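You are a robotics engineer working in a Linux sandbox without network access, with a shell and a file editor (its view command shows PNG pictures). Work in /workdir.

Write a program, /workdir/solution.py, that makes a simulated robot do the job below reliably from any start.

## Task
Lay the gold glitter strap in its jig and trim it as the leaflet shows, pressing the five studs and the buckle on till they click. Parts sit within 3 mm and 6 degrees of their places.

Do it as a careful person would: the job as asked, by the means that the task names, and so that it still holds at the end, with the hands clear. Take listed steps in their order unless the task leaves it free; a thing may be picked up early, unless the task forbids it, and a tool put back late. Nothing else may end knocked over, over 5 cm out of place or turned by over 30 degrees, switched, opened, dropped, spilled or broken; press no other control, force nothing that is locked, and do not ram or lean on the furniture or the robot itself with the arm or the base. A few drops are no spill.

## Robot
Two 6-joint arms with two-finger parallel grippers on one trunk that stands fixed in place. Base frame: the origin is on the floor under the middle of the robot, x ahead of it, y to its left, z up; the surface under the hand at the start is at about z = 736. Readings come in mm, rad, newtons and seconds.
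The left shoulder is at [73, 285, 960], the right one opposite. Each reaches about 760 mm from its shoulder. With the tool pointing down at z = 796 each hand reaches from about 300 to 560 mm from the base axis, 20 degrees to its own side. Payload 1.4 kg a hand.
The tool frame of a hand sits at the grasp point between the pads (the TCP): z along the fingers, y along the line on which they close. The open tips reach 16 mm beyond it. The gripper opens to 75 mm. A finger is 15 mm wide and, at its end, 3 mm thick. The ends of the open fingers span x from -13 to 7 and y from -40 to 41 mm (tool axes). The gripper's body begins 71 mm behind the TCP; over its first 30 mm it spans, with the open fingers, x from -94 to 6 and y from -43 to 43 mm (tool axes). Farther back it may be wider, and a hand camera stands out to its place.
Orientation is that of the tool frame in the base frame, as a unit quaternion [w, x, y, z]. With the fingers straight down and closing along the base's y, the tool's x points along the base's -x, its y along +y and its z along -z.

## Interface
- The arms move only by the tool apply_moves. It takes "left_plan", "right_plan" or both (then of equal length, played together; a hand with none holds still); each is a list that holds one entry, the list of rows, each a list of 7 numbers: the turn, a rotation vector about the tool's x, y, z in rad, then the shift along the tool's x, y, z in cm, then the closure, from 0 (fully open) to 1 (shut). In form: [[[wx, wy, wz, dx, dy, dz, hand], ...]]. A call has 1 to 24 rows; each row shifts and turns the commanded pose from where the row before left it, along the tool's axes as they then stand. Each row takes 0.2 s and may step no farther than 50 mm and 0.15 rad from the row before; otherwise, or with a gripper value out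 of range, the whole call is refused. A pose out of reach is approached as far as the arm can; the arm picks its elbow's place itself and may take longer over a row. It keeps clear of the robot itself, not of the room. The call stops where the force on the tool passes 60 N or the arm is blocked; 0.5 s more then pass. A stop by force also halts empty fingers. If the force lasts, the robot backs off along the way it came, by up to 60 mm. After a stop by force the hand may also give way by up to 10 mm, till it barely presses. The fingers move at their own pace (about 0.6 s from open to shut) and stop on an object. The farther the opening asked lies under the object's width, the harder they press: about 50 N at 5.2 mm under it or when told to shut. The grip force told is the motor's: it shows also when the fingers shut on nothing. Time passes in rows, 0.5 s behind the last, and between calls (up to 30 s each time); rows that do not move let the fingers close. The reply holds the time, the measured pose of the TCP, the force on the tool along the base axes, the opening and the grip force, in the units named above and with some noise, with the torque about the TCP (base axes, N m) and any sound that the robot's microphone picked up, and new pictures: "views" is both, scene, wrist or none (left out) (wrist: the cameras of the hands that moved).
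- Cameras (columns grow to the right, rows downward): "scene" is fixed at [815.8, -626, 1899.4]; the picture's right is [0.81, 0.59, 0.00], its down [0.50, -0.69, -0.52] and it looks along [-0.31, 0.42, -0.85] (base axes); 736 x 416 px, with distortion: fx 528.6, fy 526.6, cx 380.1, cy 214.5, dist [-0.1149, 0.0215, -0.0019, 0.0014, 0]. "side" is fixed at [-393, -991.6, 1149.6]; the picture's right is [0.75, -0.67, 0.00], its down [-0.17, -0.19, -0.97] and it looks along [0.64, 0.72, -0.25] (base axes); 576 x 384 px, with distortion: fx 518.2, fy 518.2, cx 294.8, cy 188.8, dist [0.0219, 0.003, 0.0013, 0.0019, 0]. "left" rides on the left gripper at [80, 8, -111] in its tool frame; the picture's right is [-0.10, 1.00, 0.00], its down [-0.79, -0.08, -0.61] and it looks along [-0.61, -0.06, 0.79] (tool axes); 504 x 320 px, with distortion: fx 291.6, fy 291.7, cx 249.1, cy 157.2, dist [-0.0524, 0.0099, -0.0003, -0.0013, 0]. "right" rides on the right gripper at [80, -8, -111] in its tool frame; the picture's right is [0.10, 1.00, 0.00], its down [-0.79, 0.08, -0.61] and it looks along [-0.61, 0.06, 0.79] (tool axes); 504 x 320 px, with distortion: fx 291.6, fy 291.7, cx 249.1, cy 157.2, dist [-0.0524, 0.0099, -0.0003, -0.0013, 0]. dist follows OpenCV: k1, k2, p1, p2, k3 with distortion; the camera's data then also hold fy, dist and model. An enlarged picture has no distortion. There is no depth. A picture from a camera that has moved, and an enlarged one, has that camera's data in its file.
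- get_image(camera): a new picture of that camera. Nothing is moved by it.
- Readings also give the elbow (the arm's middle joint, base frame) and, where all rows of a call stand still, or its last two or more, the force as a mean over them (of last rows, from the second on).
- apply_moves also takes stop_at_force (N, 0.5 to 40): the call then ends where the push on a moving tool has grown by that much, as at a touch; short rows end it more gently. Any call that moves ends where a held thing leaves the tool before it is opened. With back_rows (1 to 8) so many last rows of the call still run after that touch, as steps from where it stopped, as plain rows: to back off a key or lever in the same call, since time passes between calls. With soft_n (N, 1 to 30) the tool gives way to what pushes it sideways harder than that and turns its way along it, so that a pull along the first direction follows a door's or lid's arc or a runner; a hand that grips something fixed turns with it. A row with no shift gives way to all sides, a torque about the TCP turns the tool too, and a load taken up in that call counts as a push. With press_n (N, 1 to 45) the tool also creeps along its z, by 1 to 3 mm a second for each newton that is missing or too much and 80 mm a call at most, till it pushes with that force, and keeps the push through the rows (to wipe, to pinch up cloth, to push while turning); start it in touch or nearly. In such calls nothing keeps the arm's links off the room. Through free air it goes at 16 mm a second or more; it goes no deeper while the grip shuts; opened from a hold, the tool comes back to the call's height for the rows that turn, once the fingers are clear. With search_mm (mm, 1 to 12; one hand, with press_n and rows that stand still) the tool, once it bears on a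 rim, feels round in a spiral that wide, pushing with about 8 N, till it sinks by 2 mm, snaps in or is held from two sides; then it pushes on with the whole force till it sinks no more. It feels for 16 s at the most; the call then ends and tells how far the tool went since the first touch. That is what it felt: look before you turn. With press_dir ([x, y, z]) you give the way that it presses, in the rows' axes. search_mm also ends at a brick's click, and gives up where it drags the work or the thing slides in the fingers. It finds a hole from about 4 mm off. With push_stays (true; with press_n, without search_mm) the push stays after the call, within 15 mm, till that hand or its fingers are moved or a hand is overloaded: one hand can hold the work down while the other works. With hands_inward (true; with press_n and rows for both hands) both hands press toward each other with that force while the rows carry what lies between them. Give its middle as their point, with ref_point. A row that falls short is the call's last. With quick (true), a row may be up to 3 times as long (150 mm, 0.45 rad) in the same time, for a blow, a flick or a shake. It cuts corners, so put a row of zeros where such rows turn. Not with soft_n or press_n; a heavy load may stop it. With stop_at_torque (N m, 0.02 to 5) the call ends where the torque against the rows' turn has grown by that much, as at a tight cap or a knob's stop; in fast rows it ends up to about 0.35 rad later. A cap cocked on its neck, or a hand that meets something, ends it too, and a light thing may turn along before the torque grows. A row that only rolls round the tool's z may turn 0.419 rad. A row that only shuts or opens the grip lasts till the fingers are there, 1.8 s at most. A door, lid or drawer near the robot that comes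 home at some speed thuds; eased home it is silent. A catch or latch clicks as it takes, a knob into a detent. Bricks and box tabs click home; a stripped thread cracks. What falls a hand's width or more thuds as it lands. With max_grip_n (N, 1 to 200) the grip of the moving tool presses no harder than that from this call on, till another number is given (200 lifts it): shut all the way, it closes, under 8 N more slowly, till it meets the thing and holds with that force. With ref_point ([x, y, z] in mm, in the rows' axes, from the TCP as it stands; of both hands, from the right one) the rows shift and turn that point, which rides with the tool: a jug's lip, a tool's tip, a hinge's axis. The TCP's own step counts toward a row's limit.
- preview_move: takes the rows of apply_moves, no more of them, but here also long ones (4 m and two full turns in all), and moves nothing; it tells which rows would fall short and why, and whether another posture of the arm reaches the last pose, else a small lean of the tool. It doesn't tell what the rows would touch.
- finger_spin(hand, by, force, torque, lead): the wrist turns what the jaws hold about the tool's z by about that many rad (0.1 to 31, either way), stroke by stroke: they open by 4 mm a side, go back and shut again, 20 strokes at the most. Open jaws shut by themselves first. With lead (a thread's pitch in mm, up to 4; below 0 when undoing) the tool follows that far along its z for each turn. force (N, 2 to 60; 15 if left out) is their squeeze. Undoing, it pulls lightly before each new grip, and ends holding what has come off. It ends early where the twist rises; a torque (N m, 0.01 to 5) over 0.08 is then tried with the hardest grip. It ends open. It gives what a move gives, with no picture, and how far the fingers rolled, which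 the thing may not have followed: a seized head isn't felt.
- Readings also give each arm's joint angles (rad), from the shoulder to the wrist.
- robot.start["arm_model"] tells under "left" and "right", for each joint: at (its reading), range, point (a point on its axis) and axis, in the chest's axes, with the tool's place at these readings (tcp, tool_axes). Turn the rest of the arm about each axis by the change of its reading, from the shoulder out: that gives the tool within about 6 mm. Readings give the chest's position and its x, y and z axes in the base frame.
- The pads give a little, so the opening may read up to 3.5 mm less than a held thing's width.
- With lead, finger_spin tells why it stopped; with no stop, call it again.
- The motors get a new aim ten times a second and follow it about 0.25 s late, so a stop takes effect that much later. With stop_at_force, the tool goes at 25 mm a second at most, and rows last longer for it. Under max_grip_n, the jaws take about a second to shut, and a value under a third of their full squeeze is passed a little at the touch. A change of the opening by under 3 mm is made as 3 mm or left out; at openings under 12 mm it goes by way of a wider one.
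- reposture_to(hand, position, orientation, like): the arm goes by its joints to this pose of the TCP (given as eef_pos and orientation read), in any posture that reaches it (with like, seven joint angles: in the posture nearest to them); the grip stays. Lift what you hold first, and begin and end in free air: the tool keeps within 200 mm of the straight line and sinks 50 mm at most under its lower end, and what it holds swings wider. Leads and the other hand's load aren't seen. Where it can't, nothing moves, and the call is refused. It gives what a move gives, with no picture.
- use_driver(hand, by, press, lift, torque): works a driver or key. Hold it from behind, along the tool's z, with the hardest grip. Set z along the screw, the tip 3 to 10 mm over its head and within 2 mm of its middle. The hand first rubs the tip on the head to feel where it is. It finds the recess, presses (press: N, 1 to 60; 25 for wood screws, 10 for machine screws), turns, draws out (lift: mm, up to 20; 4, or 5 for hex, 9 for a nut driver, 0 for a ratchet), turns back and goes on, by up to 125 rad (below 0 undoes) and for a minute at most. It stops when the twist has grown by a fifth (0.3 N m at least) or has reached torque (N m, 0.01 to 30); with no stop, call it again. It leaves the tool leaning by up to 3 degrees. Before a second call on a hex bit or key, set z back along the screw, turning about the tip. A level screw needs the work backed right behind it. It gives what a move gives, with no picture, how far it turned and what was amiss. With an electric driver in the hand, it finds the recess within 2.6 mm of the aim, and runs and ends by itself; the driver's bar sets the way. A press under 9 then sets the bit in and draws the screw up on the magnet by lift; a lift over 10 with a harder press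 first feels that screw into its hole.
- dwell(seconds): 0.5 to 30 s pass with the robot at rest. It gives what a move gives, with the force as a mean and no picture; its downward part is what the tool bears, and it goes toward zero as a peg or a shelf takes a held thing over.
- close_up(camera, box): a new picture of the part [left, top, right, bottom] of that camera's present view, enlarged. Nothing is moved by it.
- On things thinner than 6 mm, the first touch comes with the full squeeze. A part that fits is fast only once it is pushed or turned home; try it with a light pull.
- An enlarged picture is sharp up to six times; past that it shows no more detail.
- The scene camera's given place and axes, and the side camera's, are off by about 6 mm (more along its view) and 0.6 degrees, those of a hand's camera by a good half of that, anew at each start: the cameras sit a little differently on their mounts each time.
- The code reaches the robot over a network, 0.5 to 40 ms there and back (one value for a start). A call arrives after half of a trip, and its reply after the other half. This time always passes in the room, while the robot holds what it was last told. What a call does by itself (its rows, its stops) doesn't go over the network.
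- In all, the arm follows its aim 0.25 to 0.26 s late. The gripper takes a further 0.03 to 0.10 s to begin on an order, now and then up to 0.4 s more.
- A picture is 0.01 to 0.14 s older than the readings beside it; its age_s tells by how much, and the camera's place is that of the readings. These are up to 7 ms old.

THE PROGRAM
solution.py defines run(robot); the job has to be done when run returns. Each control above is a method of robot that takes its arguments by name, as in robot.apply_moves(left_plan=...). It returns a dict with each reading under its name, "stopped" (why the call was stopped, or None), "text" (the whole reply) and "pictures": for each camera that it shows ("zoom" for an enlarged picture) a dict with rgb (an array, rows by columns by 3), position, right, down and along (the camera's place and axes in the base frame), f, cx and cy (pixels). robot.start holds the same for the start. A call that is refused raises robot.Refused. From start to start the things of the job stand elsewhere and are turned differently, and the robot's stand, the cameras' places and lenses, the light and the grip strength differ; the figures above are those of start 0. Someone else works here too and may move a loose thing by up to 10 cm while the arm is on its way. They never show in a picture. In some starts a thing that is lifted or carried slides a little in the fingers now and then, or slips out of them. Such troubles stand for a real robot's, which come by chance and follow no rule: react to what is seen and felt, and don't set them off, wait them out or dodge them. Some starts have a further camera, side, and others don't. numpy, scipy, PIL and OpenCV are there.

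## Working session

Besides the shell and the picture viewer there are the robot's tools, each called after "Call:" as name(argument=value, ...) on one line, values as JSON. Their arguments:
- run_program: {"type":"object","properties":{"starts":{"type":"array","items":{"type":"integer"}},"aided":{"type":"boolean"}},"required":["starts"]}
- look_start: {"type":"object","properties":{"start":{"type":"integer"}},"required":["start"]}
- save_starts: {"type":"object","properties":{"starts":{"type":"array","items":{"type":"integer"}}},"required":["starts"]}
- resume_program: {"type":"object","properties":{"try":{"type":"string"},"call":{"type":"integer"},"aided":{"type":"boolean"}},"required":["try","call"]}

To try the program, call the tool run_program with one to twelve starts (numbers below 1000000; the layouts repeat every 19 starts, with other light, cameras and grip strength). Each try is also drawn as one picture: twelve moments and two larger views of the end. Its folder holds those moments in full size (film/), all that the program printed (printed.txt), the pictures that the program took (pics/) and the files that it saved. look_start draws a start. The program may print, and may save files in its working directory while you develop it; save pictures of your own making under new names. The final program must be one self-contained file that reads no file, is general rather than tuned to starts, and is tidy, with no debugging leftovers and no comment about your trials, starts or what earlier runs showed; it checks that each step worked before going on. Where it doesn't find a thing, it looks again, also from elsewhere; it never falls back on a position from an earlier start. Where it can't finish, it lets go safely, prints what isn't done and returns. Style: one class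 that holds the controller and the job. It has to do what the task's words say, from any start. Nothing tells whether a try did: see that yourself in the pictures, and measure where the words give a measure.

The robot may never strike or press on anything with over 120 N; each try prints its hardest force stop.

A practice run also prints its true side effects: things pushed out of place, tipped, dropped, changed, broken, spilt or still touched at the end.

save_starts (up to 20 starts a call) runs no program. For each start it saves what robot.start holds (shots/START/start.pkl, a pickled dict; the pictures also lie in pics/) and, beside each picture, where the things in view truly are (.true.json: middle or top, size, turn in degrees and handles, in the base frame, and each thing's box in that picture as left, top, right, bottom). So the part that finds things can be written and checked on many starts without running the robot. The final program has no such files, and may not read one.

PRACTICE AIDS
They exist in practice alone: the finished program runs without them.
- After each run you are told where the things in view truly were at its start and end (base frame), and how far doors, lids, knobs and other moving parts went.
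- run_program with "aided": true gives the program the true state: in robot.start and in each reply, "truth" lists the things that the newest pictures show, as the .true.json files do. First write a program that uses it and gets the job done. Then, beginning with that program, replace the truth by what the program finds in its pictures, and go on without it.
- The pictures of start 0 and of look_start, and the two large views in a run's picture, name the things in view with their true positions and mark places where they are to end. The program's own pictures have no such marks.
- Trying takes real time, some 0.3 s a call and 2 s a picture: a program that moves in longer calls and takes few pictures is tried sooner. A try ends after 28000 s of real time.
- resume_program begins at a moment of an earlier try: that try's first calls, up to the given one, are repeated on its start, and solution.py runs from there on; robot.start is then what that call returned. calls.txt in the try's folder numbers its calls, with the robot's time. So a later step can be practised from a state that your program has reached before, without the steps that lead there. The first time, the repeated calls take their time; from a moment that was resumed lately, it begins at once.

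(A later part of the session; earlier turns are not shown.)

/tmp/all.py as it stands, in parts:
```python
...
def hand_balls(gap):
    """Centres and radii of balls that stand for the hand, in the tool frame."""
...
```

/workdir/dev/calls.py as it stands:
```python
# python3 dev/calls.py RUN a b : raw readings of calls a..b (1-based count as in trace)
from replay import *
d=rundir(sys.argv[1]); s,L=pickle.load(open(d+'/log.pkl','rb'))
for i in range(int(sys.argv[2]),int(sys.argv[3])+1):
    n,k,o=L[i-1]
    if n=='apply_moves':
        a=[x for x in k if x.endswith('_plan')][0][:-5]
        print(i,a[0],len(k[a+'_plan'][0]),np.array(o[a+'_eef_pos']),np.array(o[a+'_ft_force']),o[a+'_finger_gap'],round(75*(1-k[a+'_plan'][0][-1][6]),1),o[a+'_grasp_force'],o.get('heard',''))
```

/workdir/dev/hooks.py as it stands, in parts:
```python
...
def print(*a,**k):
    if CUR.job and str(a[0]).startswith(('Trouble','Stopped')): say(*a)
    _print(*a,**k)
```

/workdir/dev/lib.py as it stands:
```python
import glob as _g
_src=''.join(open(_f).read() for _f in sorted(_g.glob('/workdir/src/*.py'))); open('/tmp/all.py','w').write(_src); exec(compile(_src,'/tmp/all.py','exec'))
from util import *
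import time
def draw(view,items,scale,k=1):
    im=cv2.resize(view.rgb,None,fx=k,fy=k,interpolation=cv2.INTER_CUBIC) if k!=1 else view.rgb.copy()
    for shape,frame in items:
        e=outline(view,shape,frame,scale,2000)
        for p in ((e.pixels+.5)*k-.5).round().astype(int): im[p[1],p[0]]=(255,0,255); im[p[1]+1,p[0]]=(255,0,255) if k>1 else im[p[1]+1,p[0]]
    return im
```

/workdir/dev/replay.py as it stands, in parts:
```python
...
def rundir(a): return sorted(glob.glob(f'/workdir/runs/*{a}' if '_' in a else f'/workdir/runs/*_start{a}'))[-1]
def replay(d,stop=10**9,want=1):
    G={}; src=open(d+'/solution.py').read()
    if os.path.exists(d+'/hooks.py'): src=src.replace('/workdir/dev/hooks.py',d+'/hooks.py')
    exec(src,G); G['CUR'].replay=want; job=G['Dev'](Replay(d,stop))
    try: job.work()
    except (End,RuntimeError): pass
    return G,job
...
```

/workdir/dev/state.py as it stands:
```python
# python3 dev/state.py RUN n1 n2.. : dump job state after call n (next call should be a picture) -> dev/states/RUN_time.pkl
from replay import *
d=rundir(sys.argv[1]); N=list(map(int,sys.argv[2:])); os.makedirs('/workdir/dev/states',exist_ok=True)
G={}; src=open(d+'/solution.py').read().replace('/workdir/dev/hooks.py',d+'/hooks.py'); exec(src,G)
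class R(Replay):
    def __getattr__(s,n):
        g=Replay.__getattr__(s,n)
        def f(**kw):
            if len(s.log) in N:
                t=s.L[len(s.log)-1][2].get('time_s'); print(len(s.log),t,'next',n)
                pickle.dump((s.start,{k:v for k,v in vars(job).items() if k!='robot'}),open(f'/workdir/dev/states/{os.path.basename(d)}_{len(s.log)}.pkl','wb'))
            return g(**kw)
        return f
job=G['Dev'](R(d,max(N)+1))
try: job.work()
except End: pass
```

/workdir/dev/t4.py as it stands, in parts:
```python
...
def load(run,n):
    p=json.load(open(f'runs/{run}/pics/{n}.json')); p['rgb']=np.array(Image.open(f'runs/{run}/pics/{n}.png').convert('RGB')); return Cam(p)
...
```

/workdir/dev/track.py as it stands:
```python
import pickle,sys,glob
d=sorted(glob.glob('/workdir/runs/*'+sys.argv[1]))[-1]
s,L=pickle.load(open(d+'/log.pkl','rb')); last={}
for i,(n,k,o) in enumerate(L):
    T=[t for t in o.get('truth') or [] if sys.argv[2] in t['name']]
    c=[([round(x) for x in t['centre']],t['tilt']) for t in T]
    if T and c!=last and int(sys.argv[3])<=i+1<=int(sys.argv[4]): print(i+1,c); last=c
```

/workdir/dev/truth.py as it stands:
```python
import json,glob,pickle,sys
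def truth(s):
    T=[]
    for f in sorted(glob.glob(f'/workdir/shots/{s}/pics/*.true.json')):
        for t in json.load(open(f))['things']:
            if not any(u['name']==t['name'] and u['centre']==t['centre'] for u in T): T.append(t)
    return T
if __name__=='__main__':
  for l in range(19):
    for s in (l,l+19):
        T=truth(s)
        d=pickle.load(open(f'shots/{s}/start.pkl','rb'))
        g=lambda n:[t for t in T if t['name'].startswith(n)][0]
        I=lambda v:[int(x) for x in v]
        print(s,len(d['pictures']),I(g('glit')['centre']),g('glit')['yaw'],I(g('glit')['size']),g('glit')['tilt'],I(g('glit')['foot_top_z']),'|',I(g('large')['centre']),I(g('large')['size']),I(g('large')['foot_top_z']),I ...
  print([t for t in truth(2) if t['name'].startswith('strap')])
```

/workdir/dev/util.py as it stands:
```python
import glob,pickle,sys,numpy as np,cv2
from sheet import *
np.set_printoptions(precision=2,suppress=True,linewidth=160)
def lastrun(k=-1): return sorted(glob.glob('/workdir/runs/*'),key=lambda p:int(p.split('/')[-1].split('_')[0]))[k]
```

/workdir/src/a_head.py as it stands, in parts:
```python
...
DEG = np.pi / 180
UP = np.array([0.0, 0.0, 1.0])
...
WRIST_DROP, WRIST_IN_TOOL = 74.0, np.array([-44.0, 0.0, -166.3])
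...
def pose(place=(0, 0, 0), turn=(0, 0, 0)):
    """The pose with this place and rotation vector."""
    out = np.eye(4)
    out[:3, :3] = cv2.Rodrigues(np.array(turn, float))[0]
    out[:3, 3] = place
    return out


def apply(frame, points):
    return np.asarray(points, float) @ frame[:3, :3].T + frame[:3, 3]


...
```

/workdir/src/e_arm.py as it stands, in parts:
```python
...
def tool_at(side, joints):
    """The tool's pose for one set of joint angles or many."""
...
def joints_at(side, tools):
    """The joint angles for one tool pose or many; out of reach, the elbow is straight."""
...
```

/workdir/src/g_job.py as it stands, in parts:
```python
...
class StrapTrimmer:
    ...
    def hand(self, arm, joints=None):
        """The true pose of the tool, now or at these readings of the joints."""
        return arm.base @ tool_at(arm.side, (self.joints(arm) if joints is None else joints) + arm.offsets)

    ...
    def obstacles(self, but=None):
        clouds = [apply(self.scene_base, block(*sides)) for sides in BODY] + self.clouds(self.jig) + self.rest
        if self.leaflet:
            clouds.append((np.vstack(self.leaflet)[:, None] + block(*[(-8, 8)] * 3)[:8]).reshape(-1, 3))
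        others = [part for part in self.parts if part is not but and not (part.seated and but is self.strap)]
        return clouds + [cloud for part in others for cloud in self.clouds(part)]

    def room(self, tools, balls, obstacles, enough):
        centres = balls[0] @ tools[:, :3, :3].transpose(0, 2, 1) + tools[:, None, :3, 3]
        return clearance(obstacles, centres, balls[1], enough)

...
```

Call:
run_program(starts=[55,58,59,60,61,62,63,64,65,66,67,68], aided=true)

```text
start 55: the program ran to its end; ended at 1007 s after 686 calls; force stops 0; side effects: none; picture: runs/044_start55/film.png
truly, at the start (base frame, mm): glitter strap middle [461.0, 294.0, 762.0], turned -172.0 degrees; large petal ring middle [494.0, -121.0, 740.0], turned -167.0 degrees; small petal ring middle [548.0, 139.0, 740.0], turned -8.0 degrees; yellow bead stud middle [641.0, -123.0, 743.0], turned 166.0 degrees; teal jewel stud middle [369.0, 51.0, 743.0], turned -159.0 degrees; teal jewel stud middle [494.0, -236.0, 743.0], turned -157.0 degrees; red jewel stud middle [543.0, 8.0, 743.0], turned 48.0 degrees; red jewel stud middle [396.0, -181.0, 743.0], turned -119.0 degrees; trim buckle middle [612.0, -76.0, 740.0], turned -103.0 degrees
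truly, at the end (base frame, mm): glitter strap middle [476.0, 93.0, 772.0], turned -90.0 degrees; large petal ring middle [477.0, 79.0, 767.0], turned -150.0 degrees; small petal ring middle [477.0, 79.0, 775.0], turned 0.0 degrees; yellow bead stud middle [476.0, 79.0, 786.0], turned -54.0 degrees; teal jewel stud middle [476.0, 119.0, 770.0], turned -49.0 degrees; teal jewel stud middle [476.0, 39.0, 770.0], turned -49.0 degrees; red jewel stud middle [476.0, 15.0, 770.0], turned -32.0 degrees; red jewel stud middle [476.0, 144.0, 770.0], turned 64.0 degrees; trim buckle middle [476.0, 182.0, 767.0], turned -90.0 degrees
Done: the strap lies in its jig with all its trims on.
[0l p1 [1r [1l p3 [2l p1 [3r [3l p1 snap F19 [4l p1 snap F21 [5r [5l p1 snap F19 [6r [6l p3 snap F19 [7l p3 snap F20 [8r [8l p2 snap F36 BACK | real 821 cpu 99

start 58: the program ran to its end; ended at 849 s after 647 calls; force stops 0; side effects: none; picture: runs/044_start58/film.png
truly, at the start (base frame, mm): glitter strap middle [439.0, 232.0, 768.0], turned 65.0 degrees; large petal ring middle [599.0, 191.0, 752.0], turned 150.0 degrees; small petal ring middle [546.0, 14.0, 752.0], turned 59.0 degrees; yellow bead stud middle [397.0, 51.0, 755.0], turned 139.0 degrees; teal jewel stud middle [307.0, -104.0, 755.0], turned 139.0 degrees; teal jewel stud middle [601.0, -16.0, 755.0], turned 151.0 degrees; red jewel stud middle [426.0, -132.0, 755.0], turned 47.0 degrees; red jewel stud middle [626.0, 90.0, 755.0], turned 167.0 degrees; trim buckle middle [399.0, -58.0, 752.0], turned 13.0 degrees
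truly, at the end (base frame, mm): glitter strap middle [519.0, 204.0, 785.0], turned -100.0 degrees; large petal ring middle [517.0, 189.0, 780.0], turned -158.0 degrees; small petal ring middle [516.0, 189.0, 788.0], turned 111.0 degrees; yellow bead stud middle [517.0, 189.0, 799.0], turned 101.0 degrees; teal jewel stud middle [510.0, 149.0, 782.0], turned 170.0 degrees; teal jewel stud middle [524.0, 230.0, 782.0], turned -158.0 degrees; red jewel stud middle [528.0, 254.0, 782.0], turned 90.0 degrees; red jewel stud middle [506.0, 125.0, 782.0], turned -180.0 degrees; trim buckle middle [534.0, 293.0, 780.0], turned 81.0 degrees
Done: the strap lies in its jig with all its trims on.
[0l [0l p1 [1l p1 [2l [2l p1 [3l p1 snap F39 [4r [4l p1 snap F34 [5l p1 snap F34 [6r [6l p2 snap F36 [7l [7l p1 snap F36 [8l p1 snap F34 BACK | real 781 cpu 98

start 59: the program ran to its end; ended at 930 s after 646 calls; force stops 0; side effects: none; picture: runs/044_start59/film.png
truly, at the start (base frame, mm): glitter strap middle [412.0, 291.0, 768.0], turned 168.0 degrees; large petal ring middle [398.0, 100.0, 750.0], turned -150.0 degrees; small petal ring middle [469.0, -270.0, 750.0], turned -167.0 degrees; yellow bead stud middle [659.0, -161.0, 753.0], turned 168.0 degrees; teal jewel stud middle [329.0, 37.0, 753.0], turned -37.0 degrees; teal jewel stud middle [566.0, -164.0, 753.0], turned 95.0 degrees; red jewel stud middle [367.0, -110.0, 753.0], turned 21.0 degrees; red jewel stud middle [318.0, -25.0, 753.0], turned 158.0 degrees; trim buckle middle [480.0, -144.0, 750.0], turned -70.0 degrees; strap leaflet middle [710.0, 194.0, 873.0], turned -92.0 degrees
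truly, at the end (base frame, mm): glitter strap middle [499.0, 87.0, 782.0], turned -93.0 degrees; large petal ring middle [498.0, 73.0, 777.0], turned -152.0 degrees; small petal ring middle [499.0, 73.0, 785.0], turned -125.0 degrees; yellow bead stud middle [498.0, 73.0, 795.0], turned 162.0 degrees; teal jewel stud middle [500.0, 113.0, 779.0], turned 44.0 degrees; teal jewel stud middle [496.0, 34.0, 779.0], turned 67.0 degrees; red jewel stud middle [495.0, 10.0, 779.0], turned 42.0 degrees; red jewel stud middle [501.0, 136.0, 779.0], turned -113.0 degrees; trim buckle middle [502.0, 174.0, 777.0], turned 88.0 degrees
Done: the strap lies in its jig with all its trims on.
[0l p1 [1l p1 [2r [2l p2 [3r [3l p1 snap F39 [4l p2 snap F35 [5r [5l p1 snap F34 [6l p3 snap F39 [7l p1 snap F34 [8r [8l snap p1 F6 BACK | real 811 cpu 94

start 60: the program ran to its end; ended at 783 s after 586 calls; force stops 0; side effects: none; picture: runs/044_start60/film.png
truly, at the start (base frame, mm): glitter strap middle [460.0, 139.0, 769.0], turned 65.0 degrees; large petal ring middle [389.0, -112.0, 748.0], turned -125.0 degrees; small petal ring middle [561.0, -252.0, 748.0], turned -132.0 degrees; yellow bead stud middle [331.0, -64.0, 751.0], turned -168.0 degrees; teal jewel stud middle [543.0, -143.0, 751.0], turned -68.0 degrees; teal jewel stud middle [369.0, -471.0, 751.0], turned -167.0 degrees; red jewel stud middle [514.0, -482.0, 751.0], turned -16.0 degrees; red jewel stud middle [486.0, -444.0, 751.0], turned 34.0 degrees; trim buckle middle [536.0, -368.0, 748.0], turned -62.0 degrees
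truly, at the end (base frame, mm): glitter strap middle [485.0, -131.0, 778.0], turned -96.0 degrees; large petal ring middle [484.0, -145.0, 774.0], turned 24.0 degrees; small petal ring middle [484.0, -145.0, 781.0], turned 54.0 degrees; yellow bead stud middle [484.0, -145.0, 792.0], turned 104.0 degrees; teal jewel stud middle [480.0, -182.0, 776.0], turned 109.0 degrees; teal jewel stud middle [488.0, -107.0, 776.0], turned -117.0 degrees; red jewel stud middle [478.0, -205.0, 776.0], turned 145.0 degrees; red jewel stud middle [490.0, -85.0, 776.0], turned 74.0 degrees; trim buckle middle [494.0, -49.0, 774.0], turned 85.0 degrees
Done: the strap lies in its jig with all its trims on.
[0l [0r p1 [1r p1 [2r p1 [3r p1 snap F21 [4r snap p6 F3 [5r p2 snap F21 [6r [6r p1 snap F11 [7r [7r [7r p2 snap F13 [8r p1 snap F35 BACK | real 750 cpu 95

start 61: the program ran to its end; ended at 892 s after 613 calls; force stops 0; side effects: none; picture: runs/044_start61/film.png
truly, at the start (base frame, mm): glitter strap middle [434.0, 358.0, 756.0], turned -146.0 degrees; large petal ring middle [304.0, -239.0, 746.0], turned 162.0 degrees; small petal ring middle [327.0, -178.0, 746.0], turned -168.0 degrees; yellow bead stud middle [516.0, -98.0, 748.0], turned 180.0 degrees; teal jewel stud middle [449.0, -235.0, 748.0], turned 131.0 degrees; teal jewel stud middle [281.0, -87.0, 748.0], turned 23.0 degrees; red jewel stud middle [390.0, -223.0, 748.0], turned 31.0 degrees; red jewel stud middle [606.0, -328.0, 748.0], turned -168.0 degrees; trim buckle middle [512.0, -283.0, 746.0], turned -164.0 degrees; strap leaflet middle [680.0, -28.0, 873.0], turned -104.0 degrees
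truly, at the end (base frame, mm): glitter strap middle [446.0, 28.0, 778.0], turned -101.0 degrees; large petal ring middle [444.0, 14.0, 773.0], turned -101.0 degrees; small petal ring middle [444.0, 14.0, 782.0], turned 49.0 degrees; yellow bead stud middle [443.0, 14.0, 793.0], turned 34.0 degrees; teal jewel stud middle [435.0, -27.0, 776.0], turned -36.0 degrees; teal jewel stud middle [452.0, 54.0, 776.0], turned 169.0 degrees; red jewel stud middle [457.0, 79.0, 776.0], turned -119.0 degrees; red jewel stud middle [430.0, -51.0, 776.0], turned -117.0 degrees; trim buckle middle [464.0, 117.0, 773.0], turned -101.0 degrees
Done: the strap lies in its jig with all its trims on.
[0l p1 [1r p1 [2r p2 [3r p1 snap F29 [4l p1 snap F28 [5r p2 snap F32 [6r [6l p1 snap F28 [7r p1 snap F20 [8r [8l p3 snap F38 BACK | real 780 cpu 94

start 62: the program ran to its end; ended at 751 s after 556 calls; force stops 0; side effects: none; picture: runs/044_start62/film.png
truly, at the start (base frame, mm): glitter strap middle [348.0, -103.0, 760.0], turned 84.0 degrees; large petal ring middle [399.0, -233.0, 746.0], turned 62.0 degrees; small petal ring middle [424.0, -78.0, 746.0], turned -60.0 degrees; yellow bead stud middle [384.0, -158.0, 748.0], turned 130.0 degrees; teal jewel stud middle [383.0, -121.0, 748.0], turned 57.0 degrees; teal jewel stud middle [479.0, -230.0, 748.0], turned -142.0 degrees; red jewel stud middle [524.0, -460.0, 748.0], turned -58.0 degrees; red jewel stud middle [555.0, -227.0, 748.0], turned -122.0 degrees; trim buckle middle [398.0, -16.0, 746.0], turned -14.0 degrees
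truly, at the end (base frame, mm): glitter strap middle [505.0, -67.0, 778.0], turned -86.0 degrees; large petal ring middle [507.0, -82.0, 774.0], turned 33.0 degrees; small petal ring middle [507.0, -82.0, 782.0], turned -58.0 degrees; yellow bead stud middle [506.0, -82.0, 793.0], turned -59.0 degrees; teal jewel stud middle [509.0, -123.0, 776.0], turned -42.0 degrees; teal jewel stud middle [504.0, -41.0, 776.0], turned -148.0 degrees; red jewel stud middle [511.0, -147.0, 776.0], turned 4.0 degrees; red jewel stud middle [502.0, -16.0, 776.0], turned -100.0 degrees; trim buckle middle [499.0, 23.0, 774.0], turned 94.0 degrees
Trouble with the yellow stud: the arm can't follow its path
Done: the strap lies in its jig with all its trims on.
[0r p2 [1r p1 [2r p3 [3r p1 snap F39 BACK [4r p2 snap F39 [5r p1 snap F38 [6r p1 snap F37 [7r p1 snap F35 [8l FIND [8l p2 snap F32 BACK | real 724 cpu 89

start 63: the program ran to its end; ended at 843 s after 618 calls; force stops 0; side effects: none; picture: runs/044_start63/film.png
truly, at the start (base frame, mm): glitter strap middle [570.0, 204.0, 753.0], turned 69.0 degrees; large petal ring middle [581.0, -10.0, 741.0], turned -144.0 degrees; small petal ring middle [349.0, -292.0, 741.0], turned -11.0 degrees; yellow bead stud middle [482.0, -359.0, 743.0], turned -4.0 degrees; teal jewel stud middle [540.0, -129.0, 743.0], turned -122.0 degrees; teal jewel stud middle [353.0, 25.0, 743.0], turned -81.0 degrees; red jewel stud middle [313.0, -367.0, 743.0], turned -27.0 degrees; red jewel stud middle [550.0, -258.0, 743.0], turned -102.0 degrees; trim buckle middle [556.0, -199.0, 741.0], turned -165.0 degrees; strap leaflet middle [708.0, -194.0, 869.0], turned -101.0 degrees
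truly, at the end (base frame, mm): glitter strap middle [475.0, -109.0, 772.0], turned -100.0 degrees; large petal ring middle [473.0, -124.0, 768.0], turned 79.0 degrees; small petal ring middle [473.0, -124.0, 776.0], turned 48.0 degrees; yellow bead stud middle [473.0, -123.0, 786.0], turned 95.0 degrees; teal jewel stud middle [466.0, -163.0, 770.0], turned -111.0 degrees; teal jewel stud middle [480.0, -84.0, 770.0], turned -123.0 degrees; red jewel stud middle [462.0, -187.0, 770.0], turned -17.0 degrees; red jewel stud middle [484.0, -60.0, 770.0], turned 128.0 degrees; trim buckle middle [490.0, -23.0, 768.0], turned 81.0 degrees
Done: the strap lies in its jig with all its trims on.
[0l [0r p1 [1l [1r p2 [2r p1 [3r p1 snap F19 [4r p1 snap F20 [5r p4 snap F10 [6r p4 snap F20 [7r p1 snap F19 [8r p2 snap F20 BACK | real 784 cpu 92

start 64: the program ran to its end; ended at 916 s after 635 calls; force stops 0; side effects: none; picture: runs/044_start64/film.png
truly, at the start (base frame, mm): glitter strap middle [451.0, 226.0, 752.0], turned -14.0 degrees; large petal ring middle [538.0, -11.0, 743.0], turned 109.0 degrees; small petal ring middle [322.0, -171.0, 743.0], turned -24.0 degrees; yellow bead stud middle [293.0, -107.0, 745.0], turned 155.0 degrees; teal jewel stud middle [365.0, -33.0, 745.0], turned 67.0 degrees; teal jewel stud middle [398.0, 59.0, 745.0], turned -58.0 degrees; red jewel stud middle [317.0, -308.0, 745.0], turned 34.0 degrees; red jewel stud middle [303.0, 49.0, 745.0], turned -58.0 degrees; trim buckle middle [399.0, -259.0, 743.0], turned -11.0 degrees
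truly, at the end (base frame, mm): glitter strap middle [459.0, 45.0, 773.0], turned -95.0 degrees; large petal ring middle [458.0, 31.0, 769.0], turned 144.0 degrees; small petal ring middle [458.0, 31.0, 776.0], turned -6.0 degrees; yellow bead stud middle [458.0, 31.0, 786.0], turned 145.0 degrees; teal jewel stud middle [461.0, 69.0, 771.0], turned -144.0 degrees; teal jewel stud middle [454.0, -6.0, 771.0], turned 91.0 degrees; red jewel stud middle [464.0, 92.0, 771.0], turned -80.0 degrees; red jewel stud middle [452.0, -29.0, 771.0], turned 103.0 degrees; trim buckle middle [467.0, 128.0, 769.0], turned 85.0 degrees
Trouble with the large white ring: the large white ring isn't under the fingers
Done: the strap lies in its jig with all its trims on.
[0l p1 [1r BACK [1r [1r p2 [2r p2 [3l snap p1 F5 [4l p3 snap F13 [5r snap p1 F4 [6r [6l snap p3 F6 [7r snap p1 F4 [8r [8l p4 snap F25 BACK | real 788 cpu 92

start 65: the program ran to its end; ended at 693 s after 503 calls; force stops 0; side effects: none; picture: runs/044_start65/film.png
truly, at the start (base frame, mm): glitter strap middle [391.0, 173.0, 768.0], turned -60.0 degrees; large petal ring middle [229.0, -218.0, 752.0], turned -103.0 degrees; small petal ring middle [233.0, -139.0, 752.0], turned 78.0 degrees; yellow bead stud middle [250.0, -51.0, 754.0], turned -96.0 degrees; teal jewel stud middle [257.0, -354.0, 754.0], turned 145.0 degrees; teal jewel stud middle [410.0, -139.0, 754.0], turned -151.0 degrees; red jewel stud middle [284.0, -223.0, 754.0], turned -122.0 degrees; red jewel stud middle [427.0, -97.0, 754.0], turned 15.0 degrees; trim buckle middle [341.0, -239.0, 752.0], turned -79.0 degrees; strap leaflet middle [614.0, -28.0, 887.0], turned -99.0 degrees
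truly, at the end (base frame, mm): glitter strap middle [361.0, -22.0, 783.0], turned -97.0 degrees; large petal ring middle [359.0, -37.0, 778.0], turned 83.0 degrees; small petal ring middle [359.0, -37.0, 786.0], turned 113.0 degrees; yellow bead stud middle [359.0, -36.0, 797.0], turned 172.0 degrees; teal jewel stud middle [355.0, -76.0, 781.0], turned 132.0 degrees; teal jewel stud middle [364.0, 3.0, 781.0], turned -20.0 degrees; red jewel stud middle [352.0, -99.0, 781.0], turned -83.0 degrees; red jewel stud middle [366.0, 27.0, 781.0], turned -5.0 degrees; trim buckle middle [371.0, 64.0, 779.0], turned -97.0 degrees
Trouble with the second teal stud: the arm can't follow its path
Done: the strap lies in its jig with all its trims on.
[0l p2 [1r p1 [2r p1 [3r p1 snap F38 [4r p1 snap F18 [5r p3 snap F26 BACK [6r p3 snap F27 [7r p3 snap F26 [8r p1 snap F32 BACK | real 667 cpu 88

start 66: the program ran to its end; ended at 940 s after 635 calls; force stops 0; side effects: none; picture: runs/044_start66/film.png
truly, at the start (base frame, mm): glitter strap middle [356.0, 206.0, 757.0], turned 91.0 degrees; large petal ring middle [397.0, -76.0, 744.0], turned 38.0 degrees; small petal ring middle [495.0, -156.0, 744.0], turned 29.0 degrees; yellow bead stud middle [289.0, 159.0, 746.0], turned -141.0 degrees; teal jewel stud middle [323.0, -181.0, 746.0], turned -60.0 degrees; teal jewel stud middle [499.0, 303.0, 746.0], turned 113.0 degrees; red jewel stud middle [551.0, -71.0, 746.0], turned 142.0 degrees; red jewel stud middle [486.0, -105.0, 746.0], turned -174.0 degrees; trim buckle middle [390.0, 87.0, 744.0], turned 70.0 degrees; strap leaflet middle [664.0, 272.0, 878.0], turned -79.0 degrees
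truly, at the end (base frame, mm): glitter strap middle [448.0, 196.0, 775.0], turned -83.0 degrees; large petal ring middle [450.0, 182.0, 770.0], turned 97.0 degrees; small petal ring middle [449.0, 182.0, 778.0], turned -113.0 degrees; yellow bead stud middle [450.0, 183.0, 789.0], turned -19.0 degrees; teal jewel stud middle [445.0, 221.0, 773.0], turned 141.0 degrees; teal jewel stud middle [455.0, 144.0, 773.0], turned -94.0 degrees; red jewel stud middle [458.0, 121.0, 773.0], turned -28.0 degrees; red jewel stud middle [442.0, 245.0, 773.0], turned 67.0 degrees; trim buckle middle [437.0, 281.0, 770.0], turned 97.0 degrees
Done: the strap lies in its jig with all its trims on.
[0l p1 [1l p1 [2r [2l p4 [3l p1 snap F19 [4r [4l snap p3 F4 [5l p2 snap F19 [6r [6l p3 snap F12 [7r [7l p3 snap F18 [8l [8l p3 snap F20 BACK | real 818 cpu 97

start 67: the program ran to its end; ended at 751 s after 569 calls; force stops 0; side effects: none; picture: runs/044_start67/film.png
truly, at the start (base frame, mm): glitter strap middle [322.0, 225.0, 768.0], turned -142.0 degrees; large petal ring middle [278.0, -56.0, 747.0], turned 115.0 degrees; small petal ring middle [251.0, -165.0, 747.0], turned -94.0 degrees; yellow bead stud middle [370.0, -302.0, 749.0], turned 40.0 degrees; teal jewel stud middle [460.0, -111.0, 749.0], turned 155.0 degrees; teal jewel stud middle [559.0, -287.0, 749.0], turned -100.0 degrees; red jewel stud middle [362.0, -209.0, 749.0], turned 143.0 degrees; red jewel stud middle [444.0, -157.0, 749.0], turned 158.0 degrees; trim buckle middle [277.0, 183.0, 747.0], turned -44.0 degrees; strap leaflet middle [616.0, 57.0, 882.0], turned -92.0 degrees
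truly, at the end (base frame, mm): glitter strap middle [380.0, 31.0, 779.0], turned -84.0 degrees; large petal ring middle [382.0, 16.0, 774.0], turned 36.0 degrees; small petal ring middle [381.0, 15.0, 783.0], turned -175.0 degrees; yellow bead stud middle [382.0, 16.0, 794.0], turned -71.0 degrees; teal jewel stud middle [386.0, -25.0, 777.0], turned 35.0 degrees; teal jewel stud middle [378.0, 57.0, 777.0], turned -80.0 degrees; red jewel stud middle [375.0, 81.0, 777.0], turned -107.0 degrees; red jewel stud middle [388.0, -49.0, 777.0], turned 48.0 degrees; trim buckle middle [371.0, 120.0, 775.0], turned -85.0 degrees
Done: the strap lies in its jig with all its trims on.
[0l p1 FIND [1l p2 [2r p1 [3r p1 snap F28 [4r p1 snap F34 [5r p1 snap F20 [6r p1 snap F28 [7r p1 snap F33 [8l p2 snap F10 BAD2 BACK | real 724 cpu 97

start 68: the program ran to its end; ended at 713 s after 532 calls; force stops 0; side effects: none; picture: runs/044_start68/film.png
truly, at the start (base frame, mm): glitter strap middle [270.0, 237.0, 770.0], turned 136.0 degrees; large petal ring middle [455.0, 119.0, 748.0], turned -151.0 degrees; small petal ring middle [307.0, -295.0, 748.0], turned 176.0 degrees; yellow bead stud middle [438.0, -170.0, 750.0], turned 165.0 degrees; teal jewel stud middle [327.0, 21.0, 750.0], turned 133.0 degrees; teal jewel stud middle [507.0, -55.0, 750.0], turned -87.0 degrees; red jewel stud middle [282.0, -75.0, 750.0], turned 148.0 degrees; red jewel stud middle [340.0, -165.0, 750.0], turned -134.0 degrees; trim buckle middle [456.0, -57.0, 748.0], turned 144.0 degrees; strap leaflet middle [652.0, -49.0, 886.0], turned -88.0 degrees
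truly, at the end (base frame, mm): glitter strap middle [387.0, -23.0, 780.0], turned -88.0 degrees; large petal ring middle [387.0, -37.0, 775.0], turned 31.0 degrees; small petal ring middle [387.0, -37.0, 783.0], turned 122.0 degrees; yellow bead stud middle [387.0, -37.0, 794.0], turned -125.0 degrees; teal jewel stud middle [386.0, 3.0, 777.0], turned -169.0 degrees; teal jewel stud middle [388.0, -77.0, 777.0], turned -68.0 degrees; red jewel stud middle [389.0, -101.0, 777.0], turned 75.0 degrees; red jewel stud middle [385.0, 27.0, 777.0], turned -74.0 degrees; trim buckle middle [384.0, 65.0, 775.0], turned 92.0 degrees
Trouble with the first teal stud: the first teal stud isn't under the fingers
Done: the strap lies in its jig with all its trims on.
[0l p1 [1l p1 [2r p2 [3r p3 snap F11 [4r BACK [4r [4r p2 snap F20 [5r p2 snap F17 [6r p1 snap F20 [7r p1 snap F12 [8r p1 snap F18 BACK | real 677 cpu 91
```

```bash
cd /workdir/dev; cat odd.py; python3 odd.py 044 | cut -c1-330; grep -B12 -A3 "Trouble" ../runs/044_start62/trace.txt | cut -c1-140
```

```text
import pickle,re,numpy as np,sys,glob
for a in sys.argv[1:]:
 for d in sorted(glob.glob(f'/workdir/runs/{a}*')):
  s,L=pickle.load(open(d+'/log.pkl','rb'))
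  for i,(n,k,o) in enumerate(L):
    if n=='close_up': continue
    T=[l for l in o['text'].split('\n') if not re.match(r'(left|right)_|time_s|chest|(left|right) joints allow|stops so far|heard: snap$',l)]
    a=k.get('hand') or ([x for x in k if x.endswith('_plan')]+['left_plan'])[0][:-5]
    if T: print(d[14:],i+1,a,o[a+'_eef_pos'],o[a+'_joint angles'],T)
044_start61 488 right [433.2, -54.8, 831.6] [0.365, 0.745, 0.0, 1.499, 0.86, 1.239, 1.574] ['the right forearm leant on something, up to 6 N']
044_start62 275 right [508.8, -82.3, 805.8] [0.55, 0.997, 0.0, 1.049, 1.098, 1.607, -1.791] ["right hand out of reach, approached as far as the arm can: row 1 (row 1: the arm can't take that pose from this posture; short by 0.0 mm and 0.052 rad)"]
044_start65 340 right [350.8, -70.6, 801.3] [0.447, 0.501, 0.0, 2.028, 0.539, 1.332, 1.759] ["right hand out of reach, approached as far as the arm can: row 1 (row 1: the arm can't take that pose from this posture; short by 0.0 mm and 0.052 rad)"]
265 seat q 0.64 [-3.1 -0.7 -0.1 0.1 0.2 0.4] sd 0.30 OFF [ 0.2 -0.9 11.3] 0.00 true [ 0.5 -1.3 12. ] 1 F -0.80
265 settle 0 [ 0.4 -0.9 0.7 -0.2 0.5 -0.2]
267 seat q 0.64 [-4.3 -0.7 -0.4 0.2 0.4 0.5] sd 0.30 OFF [ 0.8 -0.1 2.4] 0.00 true [ 0.6 -0.3 3. ] 1 F 4.90
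267 PRESS grip
268 [ 2.1 0.5 -2.1 -0.2 0.1 -0.3] [-4.2, -1.2, 10.3] 14.10
269 [ 1.9 0.2 -4.1 -0.2 0.1 -0.4] [-0.9, 1.4, 21.5] 14.10
270 [ 3.4 -2.6 -9.5 -1.2 -0.4 -0.1] [-4.0, -0.5, 27.9] 14.10
271 [ 3.9 -3.2 -13.7 -1.7 -0.5 -0.1] [-2.8, 1.3, 32.2] 14.10
272 HEARD snap None
272 [ 3.9 -4.2 -16.6 -1.6 -0.4 -0. ] [-0.7, 2.6, 38.8] 13.90
273 [ 1.8 0.3 -6.5 -0.8 -0.2 0.1] [-5.1, -2.0, 18.2] 13.90
274 [ 2.4 0.9 -3.5 -0.7 -0.3 -0. ] [-5.5, -3.7, 3.7] 13.90
276 Trouble with the yellow stud: the arm can't follow its path
276 BACKOFF
279 INSPECT strap
283 seat q 0.60 [ 2.1 0.5 1.1 -0. 0.3 -0.2] sd 0.10
```

```bash
cd /workdir/dev && python3 odd.py 030 037 04 | grep -i -E "lean|touch|bump|hit" | cut -c1-260; awk '$1>=470 && $1<=500' ../runs/044_start61/trace.txt | cut -c1-150; python3 calls.py 044_start61 474 492
```

```text
044_start61 488 right [433.2, -54.8, 831.6] [0.365, 0.745, 0.0, 1.499, 0.86, 1.239, 1.574] ['the right forearm leant on something, up to 6 N']
474 see q 0.67 [ 0.4 0.3 1.5 -0.1 -0.6 0. ] sd 0.50
478 see q 0.68 [-0.2 0.1 0.8 -0. -0.2 0. ] sd 0.40
483 see q 0.69 [ 1.3 -0.8 -1.4 -0.1 -0.1 0. ] sd 0.30
484 settle 1 [-0.5 0.3 0.5 0.6 0.1 -0.1]
485 gap 14.20 58.60
487 load q 0.63 [ 0. -0.4 0.1 -0.1 0.1 0. ] sd 0.40 alt 0.63
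489 ENGAGE q [ 0.38 0.73 1.5 0.87 0.33 -1.58] yaw 30
493 load q 0.61 [ 0.2 -0.3 0.5 -0.5 0.4 0. ] sd 0.40 alt 0.61
494 seat q 0.43 [-0.8 -4.2 -0.5 0.1 0.2 0.4] sd 0.60 OFF [ 0.3 4.2 18.9] 0.00 true [ 1.1 3.7 20.6] 1 F 1.20
496 load q 0.60 [ 0.2 -0.3 0.5 -0.5 0.4 0. ] sd 0.40 alt 0.61
497 seat q 0.40 [-1.3 -4. -0.6 0.2 0.2 0.4] sd 0.60 OFF [ 1.1 0.1 11.9] 0.00 true [ 1.8 -0.3 13.6] 1 F 0.50
500 settle 3 [-0.4 0. 0.3 0. -0.1 -0.5]
475 r 5 [ 599.1 -324.7  772.5] [ 1.8 -1.2 -0.3] 29.4 29.5 0.1 
476 r 2 [ 599.7 -325.   774.5] [ 0.5 -0.9 -0.4] 29.4 29.5 0.0 
477 r 2 [ 601.9 -325.6  779.4] [ 2.6 -1.1  0.4] 29.4 29.5 0.1 
479 r 2 [ 607.6 -326.6  776.3] [ 3.5 -1.1  0. ] 29.4 29.5 0.0 
480 r 2 [ 605.3 -326.7  773.8] [ 1.3 -0.4  1.5] 29.4 29.5 0.0 
481 r 2 [ 604.6 -325.3  770. ] [-1.  -0.2  0.5] 29.4 29.5 0.0 
482 r 2 [ 603.1 -326.   768.2] [-4.   0.7  1.7] 29.4 29.5 0.0 
484 r 2 [ 602.7 -326.8  762.5] [-2.3  0.4  1. ] 29.4 29.5 0.1 
485 r 3 [ 602.5 -326.9  762.5] [-1.3  1.2  1.1] 14.2 0.0 58.6 
486 r 10 [ 602.6 -329.   807.1] [ 2.3  0.8 -1.7] 14.2 0.0 59.1 
488 r 23 [433.2 -54.8 831.6] [ 3.7  0.3 -0.7] 14.2 0.0 59.2 
489 r 3 [429.5 -49.5 837.6] [ 3.7  0.2 -0.3] 14.2 0.0 58.8 
490 r 3 [432.9 -48.4 817.7] [-1.9 -0.7  1.7] 14.2 0.0 59.5 
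491 r 2 [431.6 -48.7 811.8] [ 0.1 -0.6  0.5] 14.2 0.0 58.9 
492 r 2 [431.3 -48.8 809.2] [-0.6 -1.6  1.2] 14.2 0.0 59.0 
```

```bash
cd /workdir/dev && python3 - <<'EOF'
import pickle
s,L=pickle.load(open('/workdir/runs/044_start61/log.pkl','rb'))
for i in (470,471,472,486,488):
    n,k,o=L[i-1]
    if n=='apply_moves': print(i,o['right_eef_pos'],o['right_orientation'],o['right_joint angles'],o['right_elbow'],o['left_eef_pos'],o['time_s'])
print(L[487][2]['text'][-500:])
print([ (t['name'],t['centre'],t['size'],t['yaw']) for t in s['truth'] if 'stud' not in t['name'] and 'ring' not in t['name']])
EOF
grep PLAN ../runs/044_start61/trace.txt | tail -4
```

```text
470 [472.9, -478.8, 895.6] [0.02, 0.712, 0.696, 0.096] [-0.557, 0.733, 0.0, 1.192, 1.131, 1.395, 1.044] [226.9, -404.0, 1156.1] [208.5, 545.5, 976.8] 718.6
471 [607.9, -334.1, 810.7] [-0.069, 0.838, 0.519, 0.156] [-0.232, 1.103, 0.0, 0.916, 0.995, 1.253, 1.822] [309.0, -359.0, 1078.9] [208.5, 545.5, 976.8] 722.5
472 [611.6, -330.5, 810.7] [-0.065, 0.837, 0.519, 0.16] [-0.223, 1.105, 0.0, 0.918, 0.976, 1.253, 1.831] [308.9, -357.1, 1079.0] [208.5, 545.5, 976.8] 723.5
486 [602.6, -329.0, 807.1] [-0.065, 0.848, 0.502, 0.157] [-0.222, 1.047, 0.0, 1.042, 0.908, 1.26, 1.873] [303.0, -355.1, 1092.1] [208.5, 545.5, 976.8] 736.4
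488 [433.2, -54.8, 831.6] [-0.126, 0.558, 0.813, 0.109] [0.365, 0.745, 0.0, 1.499, 0.86, 1.239, 1.574] [245.9, -228.9, 1154.2] [208.5, 545.5, 976.8] 741.9
, -54.8, 831.6]
right_orientation: [-0.126, 0.558, 0.813, 0.109]
right_ft_force: [3.7, 0.3, -0.7]
right_wrist_torque: [-0.03, 0.01, 0.01]
right_finger_gap: 14.2
right_grasp_force: 59.2
right_joint angles: [0.365, 0.745, 0.0, 1.499, 0.86, 1.239, 1.574]
right_elbow: [245.9, -228.9, 1154.2]
right joints allow a turn about the tool's z of: [0.349, -3.665]
the right forearm leant on something, up to 6 N
chest position: [-0.0, 0.0, 960.0]
chest axes: [[1.0, 0.0, 0.0], [0.0, 1.0, 0.0], [0.0, 0.0, 1.0]]
[('glitter strap', [434.0, 358.0, 756.0], [237.0, 41.0, 28.0], -146.0), ('trim buckle', [512.0, -283.0, 746.0], [35.0, 47.0, 8.0], -164.0), ('strap leaflet', [680.0, -28.0, 873.0], [415.0, 190.0, 262.0], -104.0)]
422 PLAN first red stud left 0.46 tilt 0 at [ -3. -80. 1.] 1 halt None t 636.60
467 PLAN second red stud right 2.64 tilt -20 at [320. 228. -1.] 0 halt None t 701.10
515 PLAN buckle right 2.93 tilt 0 at [293. 127. -1.] 1 halt [ 0. -110.] t 766.80
537 PLAN buckle left 0.41 tilt 0 at [ -0. -108. 1.] 1 halt None t 799.10
```

View /workdir/runs/044_start61/film.png

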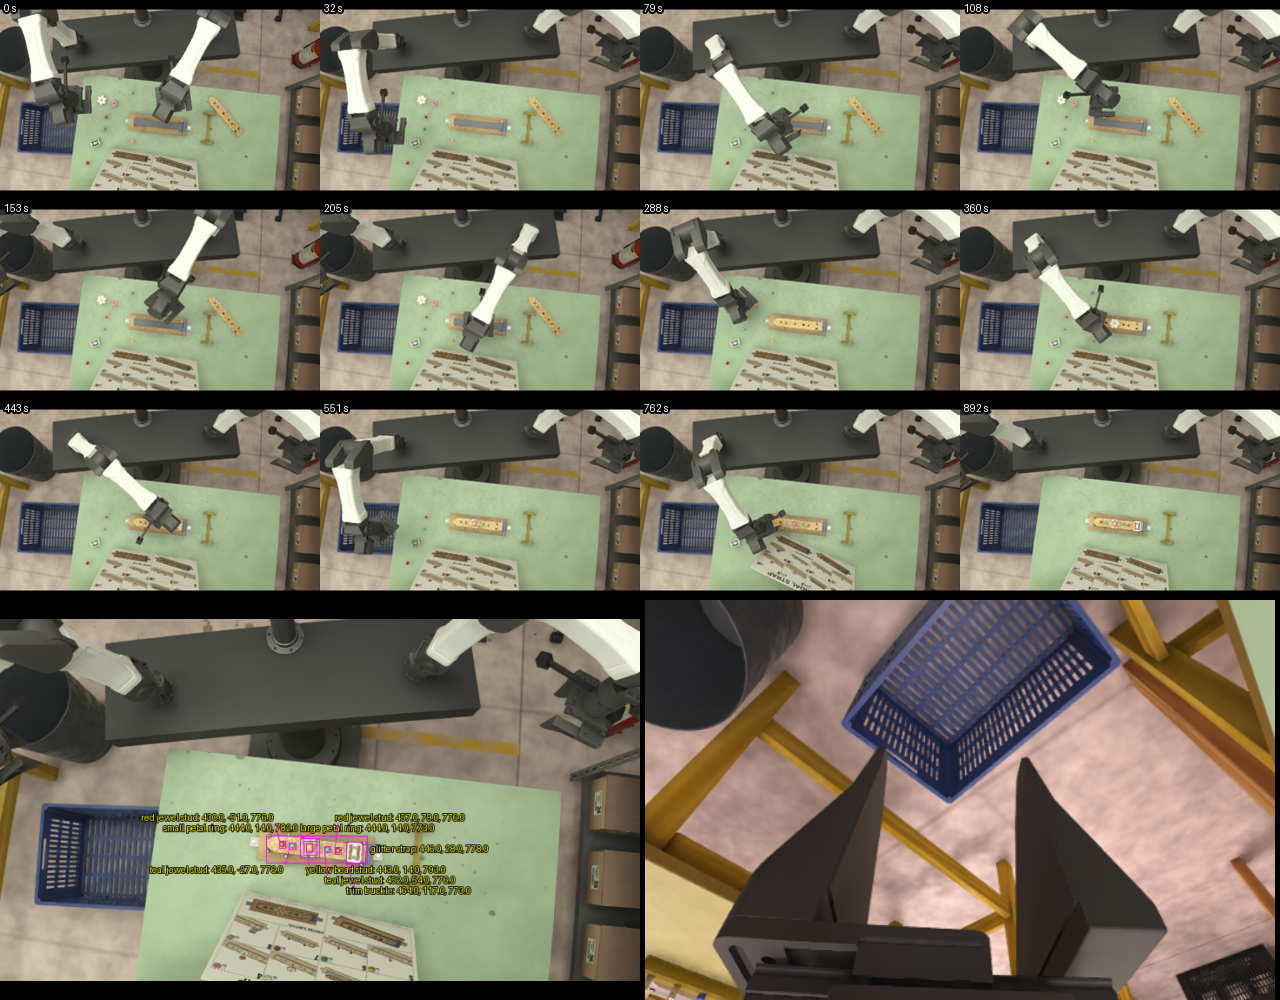

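```bash
cd /workdir/dev && python3 track.py 044_start61 leaflet 1 700 | tail -12; cat leaf.py; cat > t47.py <<'EOF'
from replay import *
d=rundir('044_start61'); G,job=replay(d,20,[-1])
inv=np.linalg.inv; np.set_printoptions(precision=0,suppress=True)
for c in job.leaflet: print(np.unique(G['apply'](inv(job.scene_base),c).round(),axis=0).tolist())
EOF
python3 t47.py; head -3 ../runs/044_start61/trace.txt
```

```text
23 [([680, -28, 873], 0)]
488 [([655, 53, 873], 0)]
508 [([656, 52, 873], 0)]
509 [([658, 55, 873], 0)]
516 [([686, 16, 873], 0)]
from lib import *
from truth import truth
W=pickle.load(open('dev/worlds.pkl','rb'))
class Fake:
    def __init__(s,l): s.start=pickle.load(open(f'shots/{l}/start.pkl','rb'))
ims=[]
for l in list(map(int,sys.argv[1:])) or range(19):
    P,_=pickle.load(open(glob.glob(f'runs/01[12]_start{l}/log.pkl')[0],'rb')); T=[t for t in truth(l)+truth(l+19) if 'leaf' in t['name']]
    j=StrapTrimmer(Fake(l)); j.send=lambda *a:0; V=[make_view(p,j.scene_base@camera_of(p)) for p in P]; j.overview=lambda:V; j.note_parts=lambda v:0
    j.find_jig(); j.survey(); b=j.leaflet[0]; lo=b[b[:,2]<20]; o=''
    if T:
        t=T[0]; F=W[l]['base']@pose(t['centre'],t['yaw']*DEG*UP); C=apply(inv(F),np.vstack(j.leaflet)); h=np.array(t['size'])/2
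        o=f"{t['size'][0]/420:.3f} short at lo {(C.min(0)+h).round()} hi {(h-C.max(0)).round()}"
    print(l,f'{np.ptp(lo[:,0])/420:.2f}',lo.mean(0).round(),o)
    im=V[0].rgb.copy()
    for c in j.leaflet: cv2.polylines(im,[cv2.convexHull(project(V[0],c).astype(np.int32))],True,(255,0,255),1)
    ims.append(cv2.resize(im,(490,277)))
sheet(ims,3)
21 JIG 1.04 missing []
59 CAL right scale 1.0348 off [-0.7 0.3 0.7 0.5 0.6 -1.8] mount [ 0.2 2.1 0.2 -0.2 0.1 0.2] 28:0.53 32:0.64 36:0.53 41:0.58 46:0.58 50:0.52 55:0.66 59:0.53
98 CAL left scale 1.0349 off [ 0.3 -0.4 0.5 1.6 1.5 1.8] mount [ 4.5 1.4 -3.3 -0. 0.3 -0.1] 68:0.70 72:0.71 78:0.66 82:0.68 86:0.59 90:0.65 94:0.70 98:0.55
```

```bash
cd /workdir/dev && python3 state.py 044_start61 487 && cat > t47.py <<'EOF'
import pickle,glob,time,sys
exec(''.join(open(f).read() for f in sorted(glob.glob('/workdir/src/*.py'))))
np.set_printoptions(precision=0,suppress=True,linewidth=200)
st=pickle.load(open('states/044_start61_487.pkl','rb'))[1]; s=object.__new__(StrapTrimmer); vars(s).update(st); arm=s.arms[1]
for c in s.leaflet: print(np.unique(apply(inv(s.scene_base),c).round(),axis=0).astype(int).tolist())
_,L=pickle.load(open('/workdir/runs/044_start61/log.pkl','rb'))
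print(arm.base[:3,3],s.scene_base[:3,3])
for i in (23,488,516):
  for t in L[i-1][2]['truth']:
    if 'leaf' in t['name']:
        F=pose(t['centre'],t['yaw']*DEG*UP); print(i,t['yaw'],apply(F,np.array(list(product((-.5,.5),(-.5,.5),(.5,))))*t['size']).round().tolist())
T=tool_at(arm.side,arm.aim); Q=[arm.aim]
for r in L[487][1]['right_plan'][0]:
    T=T@pose(np.array(r[3:6])*10,r[:3]); Q.append(joints_at(arm.side,T))
Q=np.array(Q); B=hand_balls(0); H=s.hand(arm,Q)
print(s.room(H,B,s.obstacles(arm.load),60))
for q,h in list(zip(Q,H))[::2]: print((q*100),tool_at(-1,q)[:3,3],apply(tool_at(-1,q),WRIST_IN_TOOL),[int(s.room(h[None],(B[0][k:k+1 or None],B[1][k:k+1 or None]),s.obstacles(arm.load),99)[0]) for k in (-4,-3,-2,-1)])
EOF
python3 t47.py
```

```text
Stopped: cannot unpack non-iterable int object. Not done: strap, yellow stud, first teal stud, second teal stud, first red stud, second red stud, buckle
diverged at 281Traceback (most recent call last):
  File "/workdir/dev/t47.py", line 4, in <module>
    st=pickle.load(open('states/044_start61_487.pkl','rb'))[1]; s=object.__new__(StrapTrimmer); vars(s).update(st); arm=s.arms[1]
                   ~~~~^^^^^^^^^^^^^^^^^^^^^^^^^^^^^^^^^^^
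FileNotFoundError: [Errno 2] No such file or directory: 'states/044_start61_487.pkl'
```

```bash
cd /workdir/dev && python3 state.py 044_start61 105 && sed -i 's/044_start61_487/044_start61_105/; s/^T=tool_at(arm.side,arm.aim); Q=\[arm.aim\]/s.reading=L[485][2]; T=tool_at(arm.side,s.joints(arm)); Q=[s.joints(arm)]/' t47.py && python3 t47.py
```

```text
105 None next close_up
[[589, -245, 748], [591, -245, 746], [692, 197, 748], [694, 197, 746], [749, -282, 1032], [751, -283, 1030], [852, 160, 1032], [854, 159, 1030]]
[[591, -245, 746], [591, -245, 749], [694, 197, 746], [694, 197, 749], [791, -292, 746], [791, -292, 749], [894, 150, 746], [894, 150, 749]]
[ 114. -429. -738.] [ 113. -425. -746.]
23 -104.0 [[638.0, 196.0, 1004.0], [822.0, 150.0, 1004.0], [538.0, -206.0, 1004.0], [722.0, -252.0, 1004.0]]
488 -120.0 [[676.0, 280.0, 1004.0], [841.0, 185.0, 1004.0], [469.0, -79.0, 1004.0], [634.0, -174.0, 1004.0]]
516 -108.0 [[660.0, 243.0, 1004.0], [840.0, 184.0, 1004.0], [532.0, -152.0, 1004.0], [712.0, -211.0, 1004.0]]
[26. 20. 25. 30. 22. 16. 24. 32. 41. 47. 49. 55. 51. 48. 50. 51. 53. 44. 41. 40. 40. 42. 47. 47.]
[ -22.  105.  104.   91.   31. -187.] [ 603. -329.  807.] [ 550. -410.  949.] [25, 56, 99, 99]
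[ -20.  106.  106.   91.   31. -186.] [ 596. -314.  797.] [ 549. -398.  940.] [27, 45, 99, 99]
[ -14.  103.  111.   90.   32. -183.] [ 588. -281.  801.] [ 548. -369.  944.] [44, 59, 80, 97]
[  -8.  100.  115.   90.   32. -180.] [ 578. -250.  805.] [ 546. -340.  947.] [63, 74, 68, 96]
[  -3.   97.  119.   89.   32. -177.] [ 565. -219.  808.] [ 541. -312.  950.] [84, 91, 78, 99]
[   3.   93.  124.   89.   33. -175.] [ 551. -190.  811.] [ 534. -285.  954.] [99, 99, 90, 99]
[   9.   90.  128.   88.   33. -172.] [ 534. -162.  815.] [ 526. -259.  957.] [99, 99, 99, 99]
[  14.   87.  133.   87.   34. -169.] [ 516. -136.  818.] [ 516. -234.  960.] [99, 99, 99, 99]
[  20.   84.  137.   87.   34. -166.] [ 497. -112.  821.] [ 504. -209.  963.] [99, 99, 99, 99]
[  26.   81.  142.   86.   34. -163.] [475. -90. 824.] [ 491. -186.  966.] [99, 99, 99, 99]
[  32.   78.  146.   86.   35. -160.] [453. -69. 827.] [ 476. -164.  969.] [99, 99, 99, 99]
[  37.   75.  151.   85.   35. -157.] [429. -50. 830.] [ 461. -144.  971.] [99, 99, 99, 99]
```

```bash
cd /workdir/dev; cat > t48.py <<'EOF'
from replay import *
import collections
for d in sorted(glob.glob('/workdir/runs/0[34]*_start*')):
    if not os.path.exists(d+'/log.pkl'): continue
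    s,L=pickle.load(open(d+'/log.pkl','rb')); P=collections.defaultdict(list)
    for i,(n,k,o) in enumerate(L):
        for t in o.get('truth') or []:
            if not any(w in t['name'] for w in ('stud','ring','buckle','glitter')): P[t['name']].append((i+1,*t['centre'],t['yaw']) if 'centre' in t and 'yaw' in t else (i+1,0,0,0,0))
    for k,v in P.items():
        v=np.array(v); m=np.abs(v[:,1:]-v[0,1:]).max(1)>1.5
        if m.any(): print(os.path.basename(d),k,v[0],v[m][0],v[-1])
print(list(P))
EOF
time python3 t48.py
```

```text
035_start18 strap leaflet [ 11. 601. 132. 870. -78.] [399. 636. 137. 870. -82.] [563. 683. 133. 870. -84.]
044_start61 strap leaflet [  23.  680.  -28.  873. -104.] [ 488.  655.   53.  873. -120.] [ 611.  686.   16.  873. -108.]
['strap leaflet']
real	0m3.649s
user	0m3.344s
sys	0m0.148s
```

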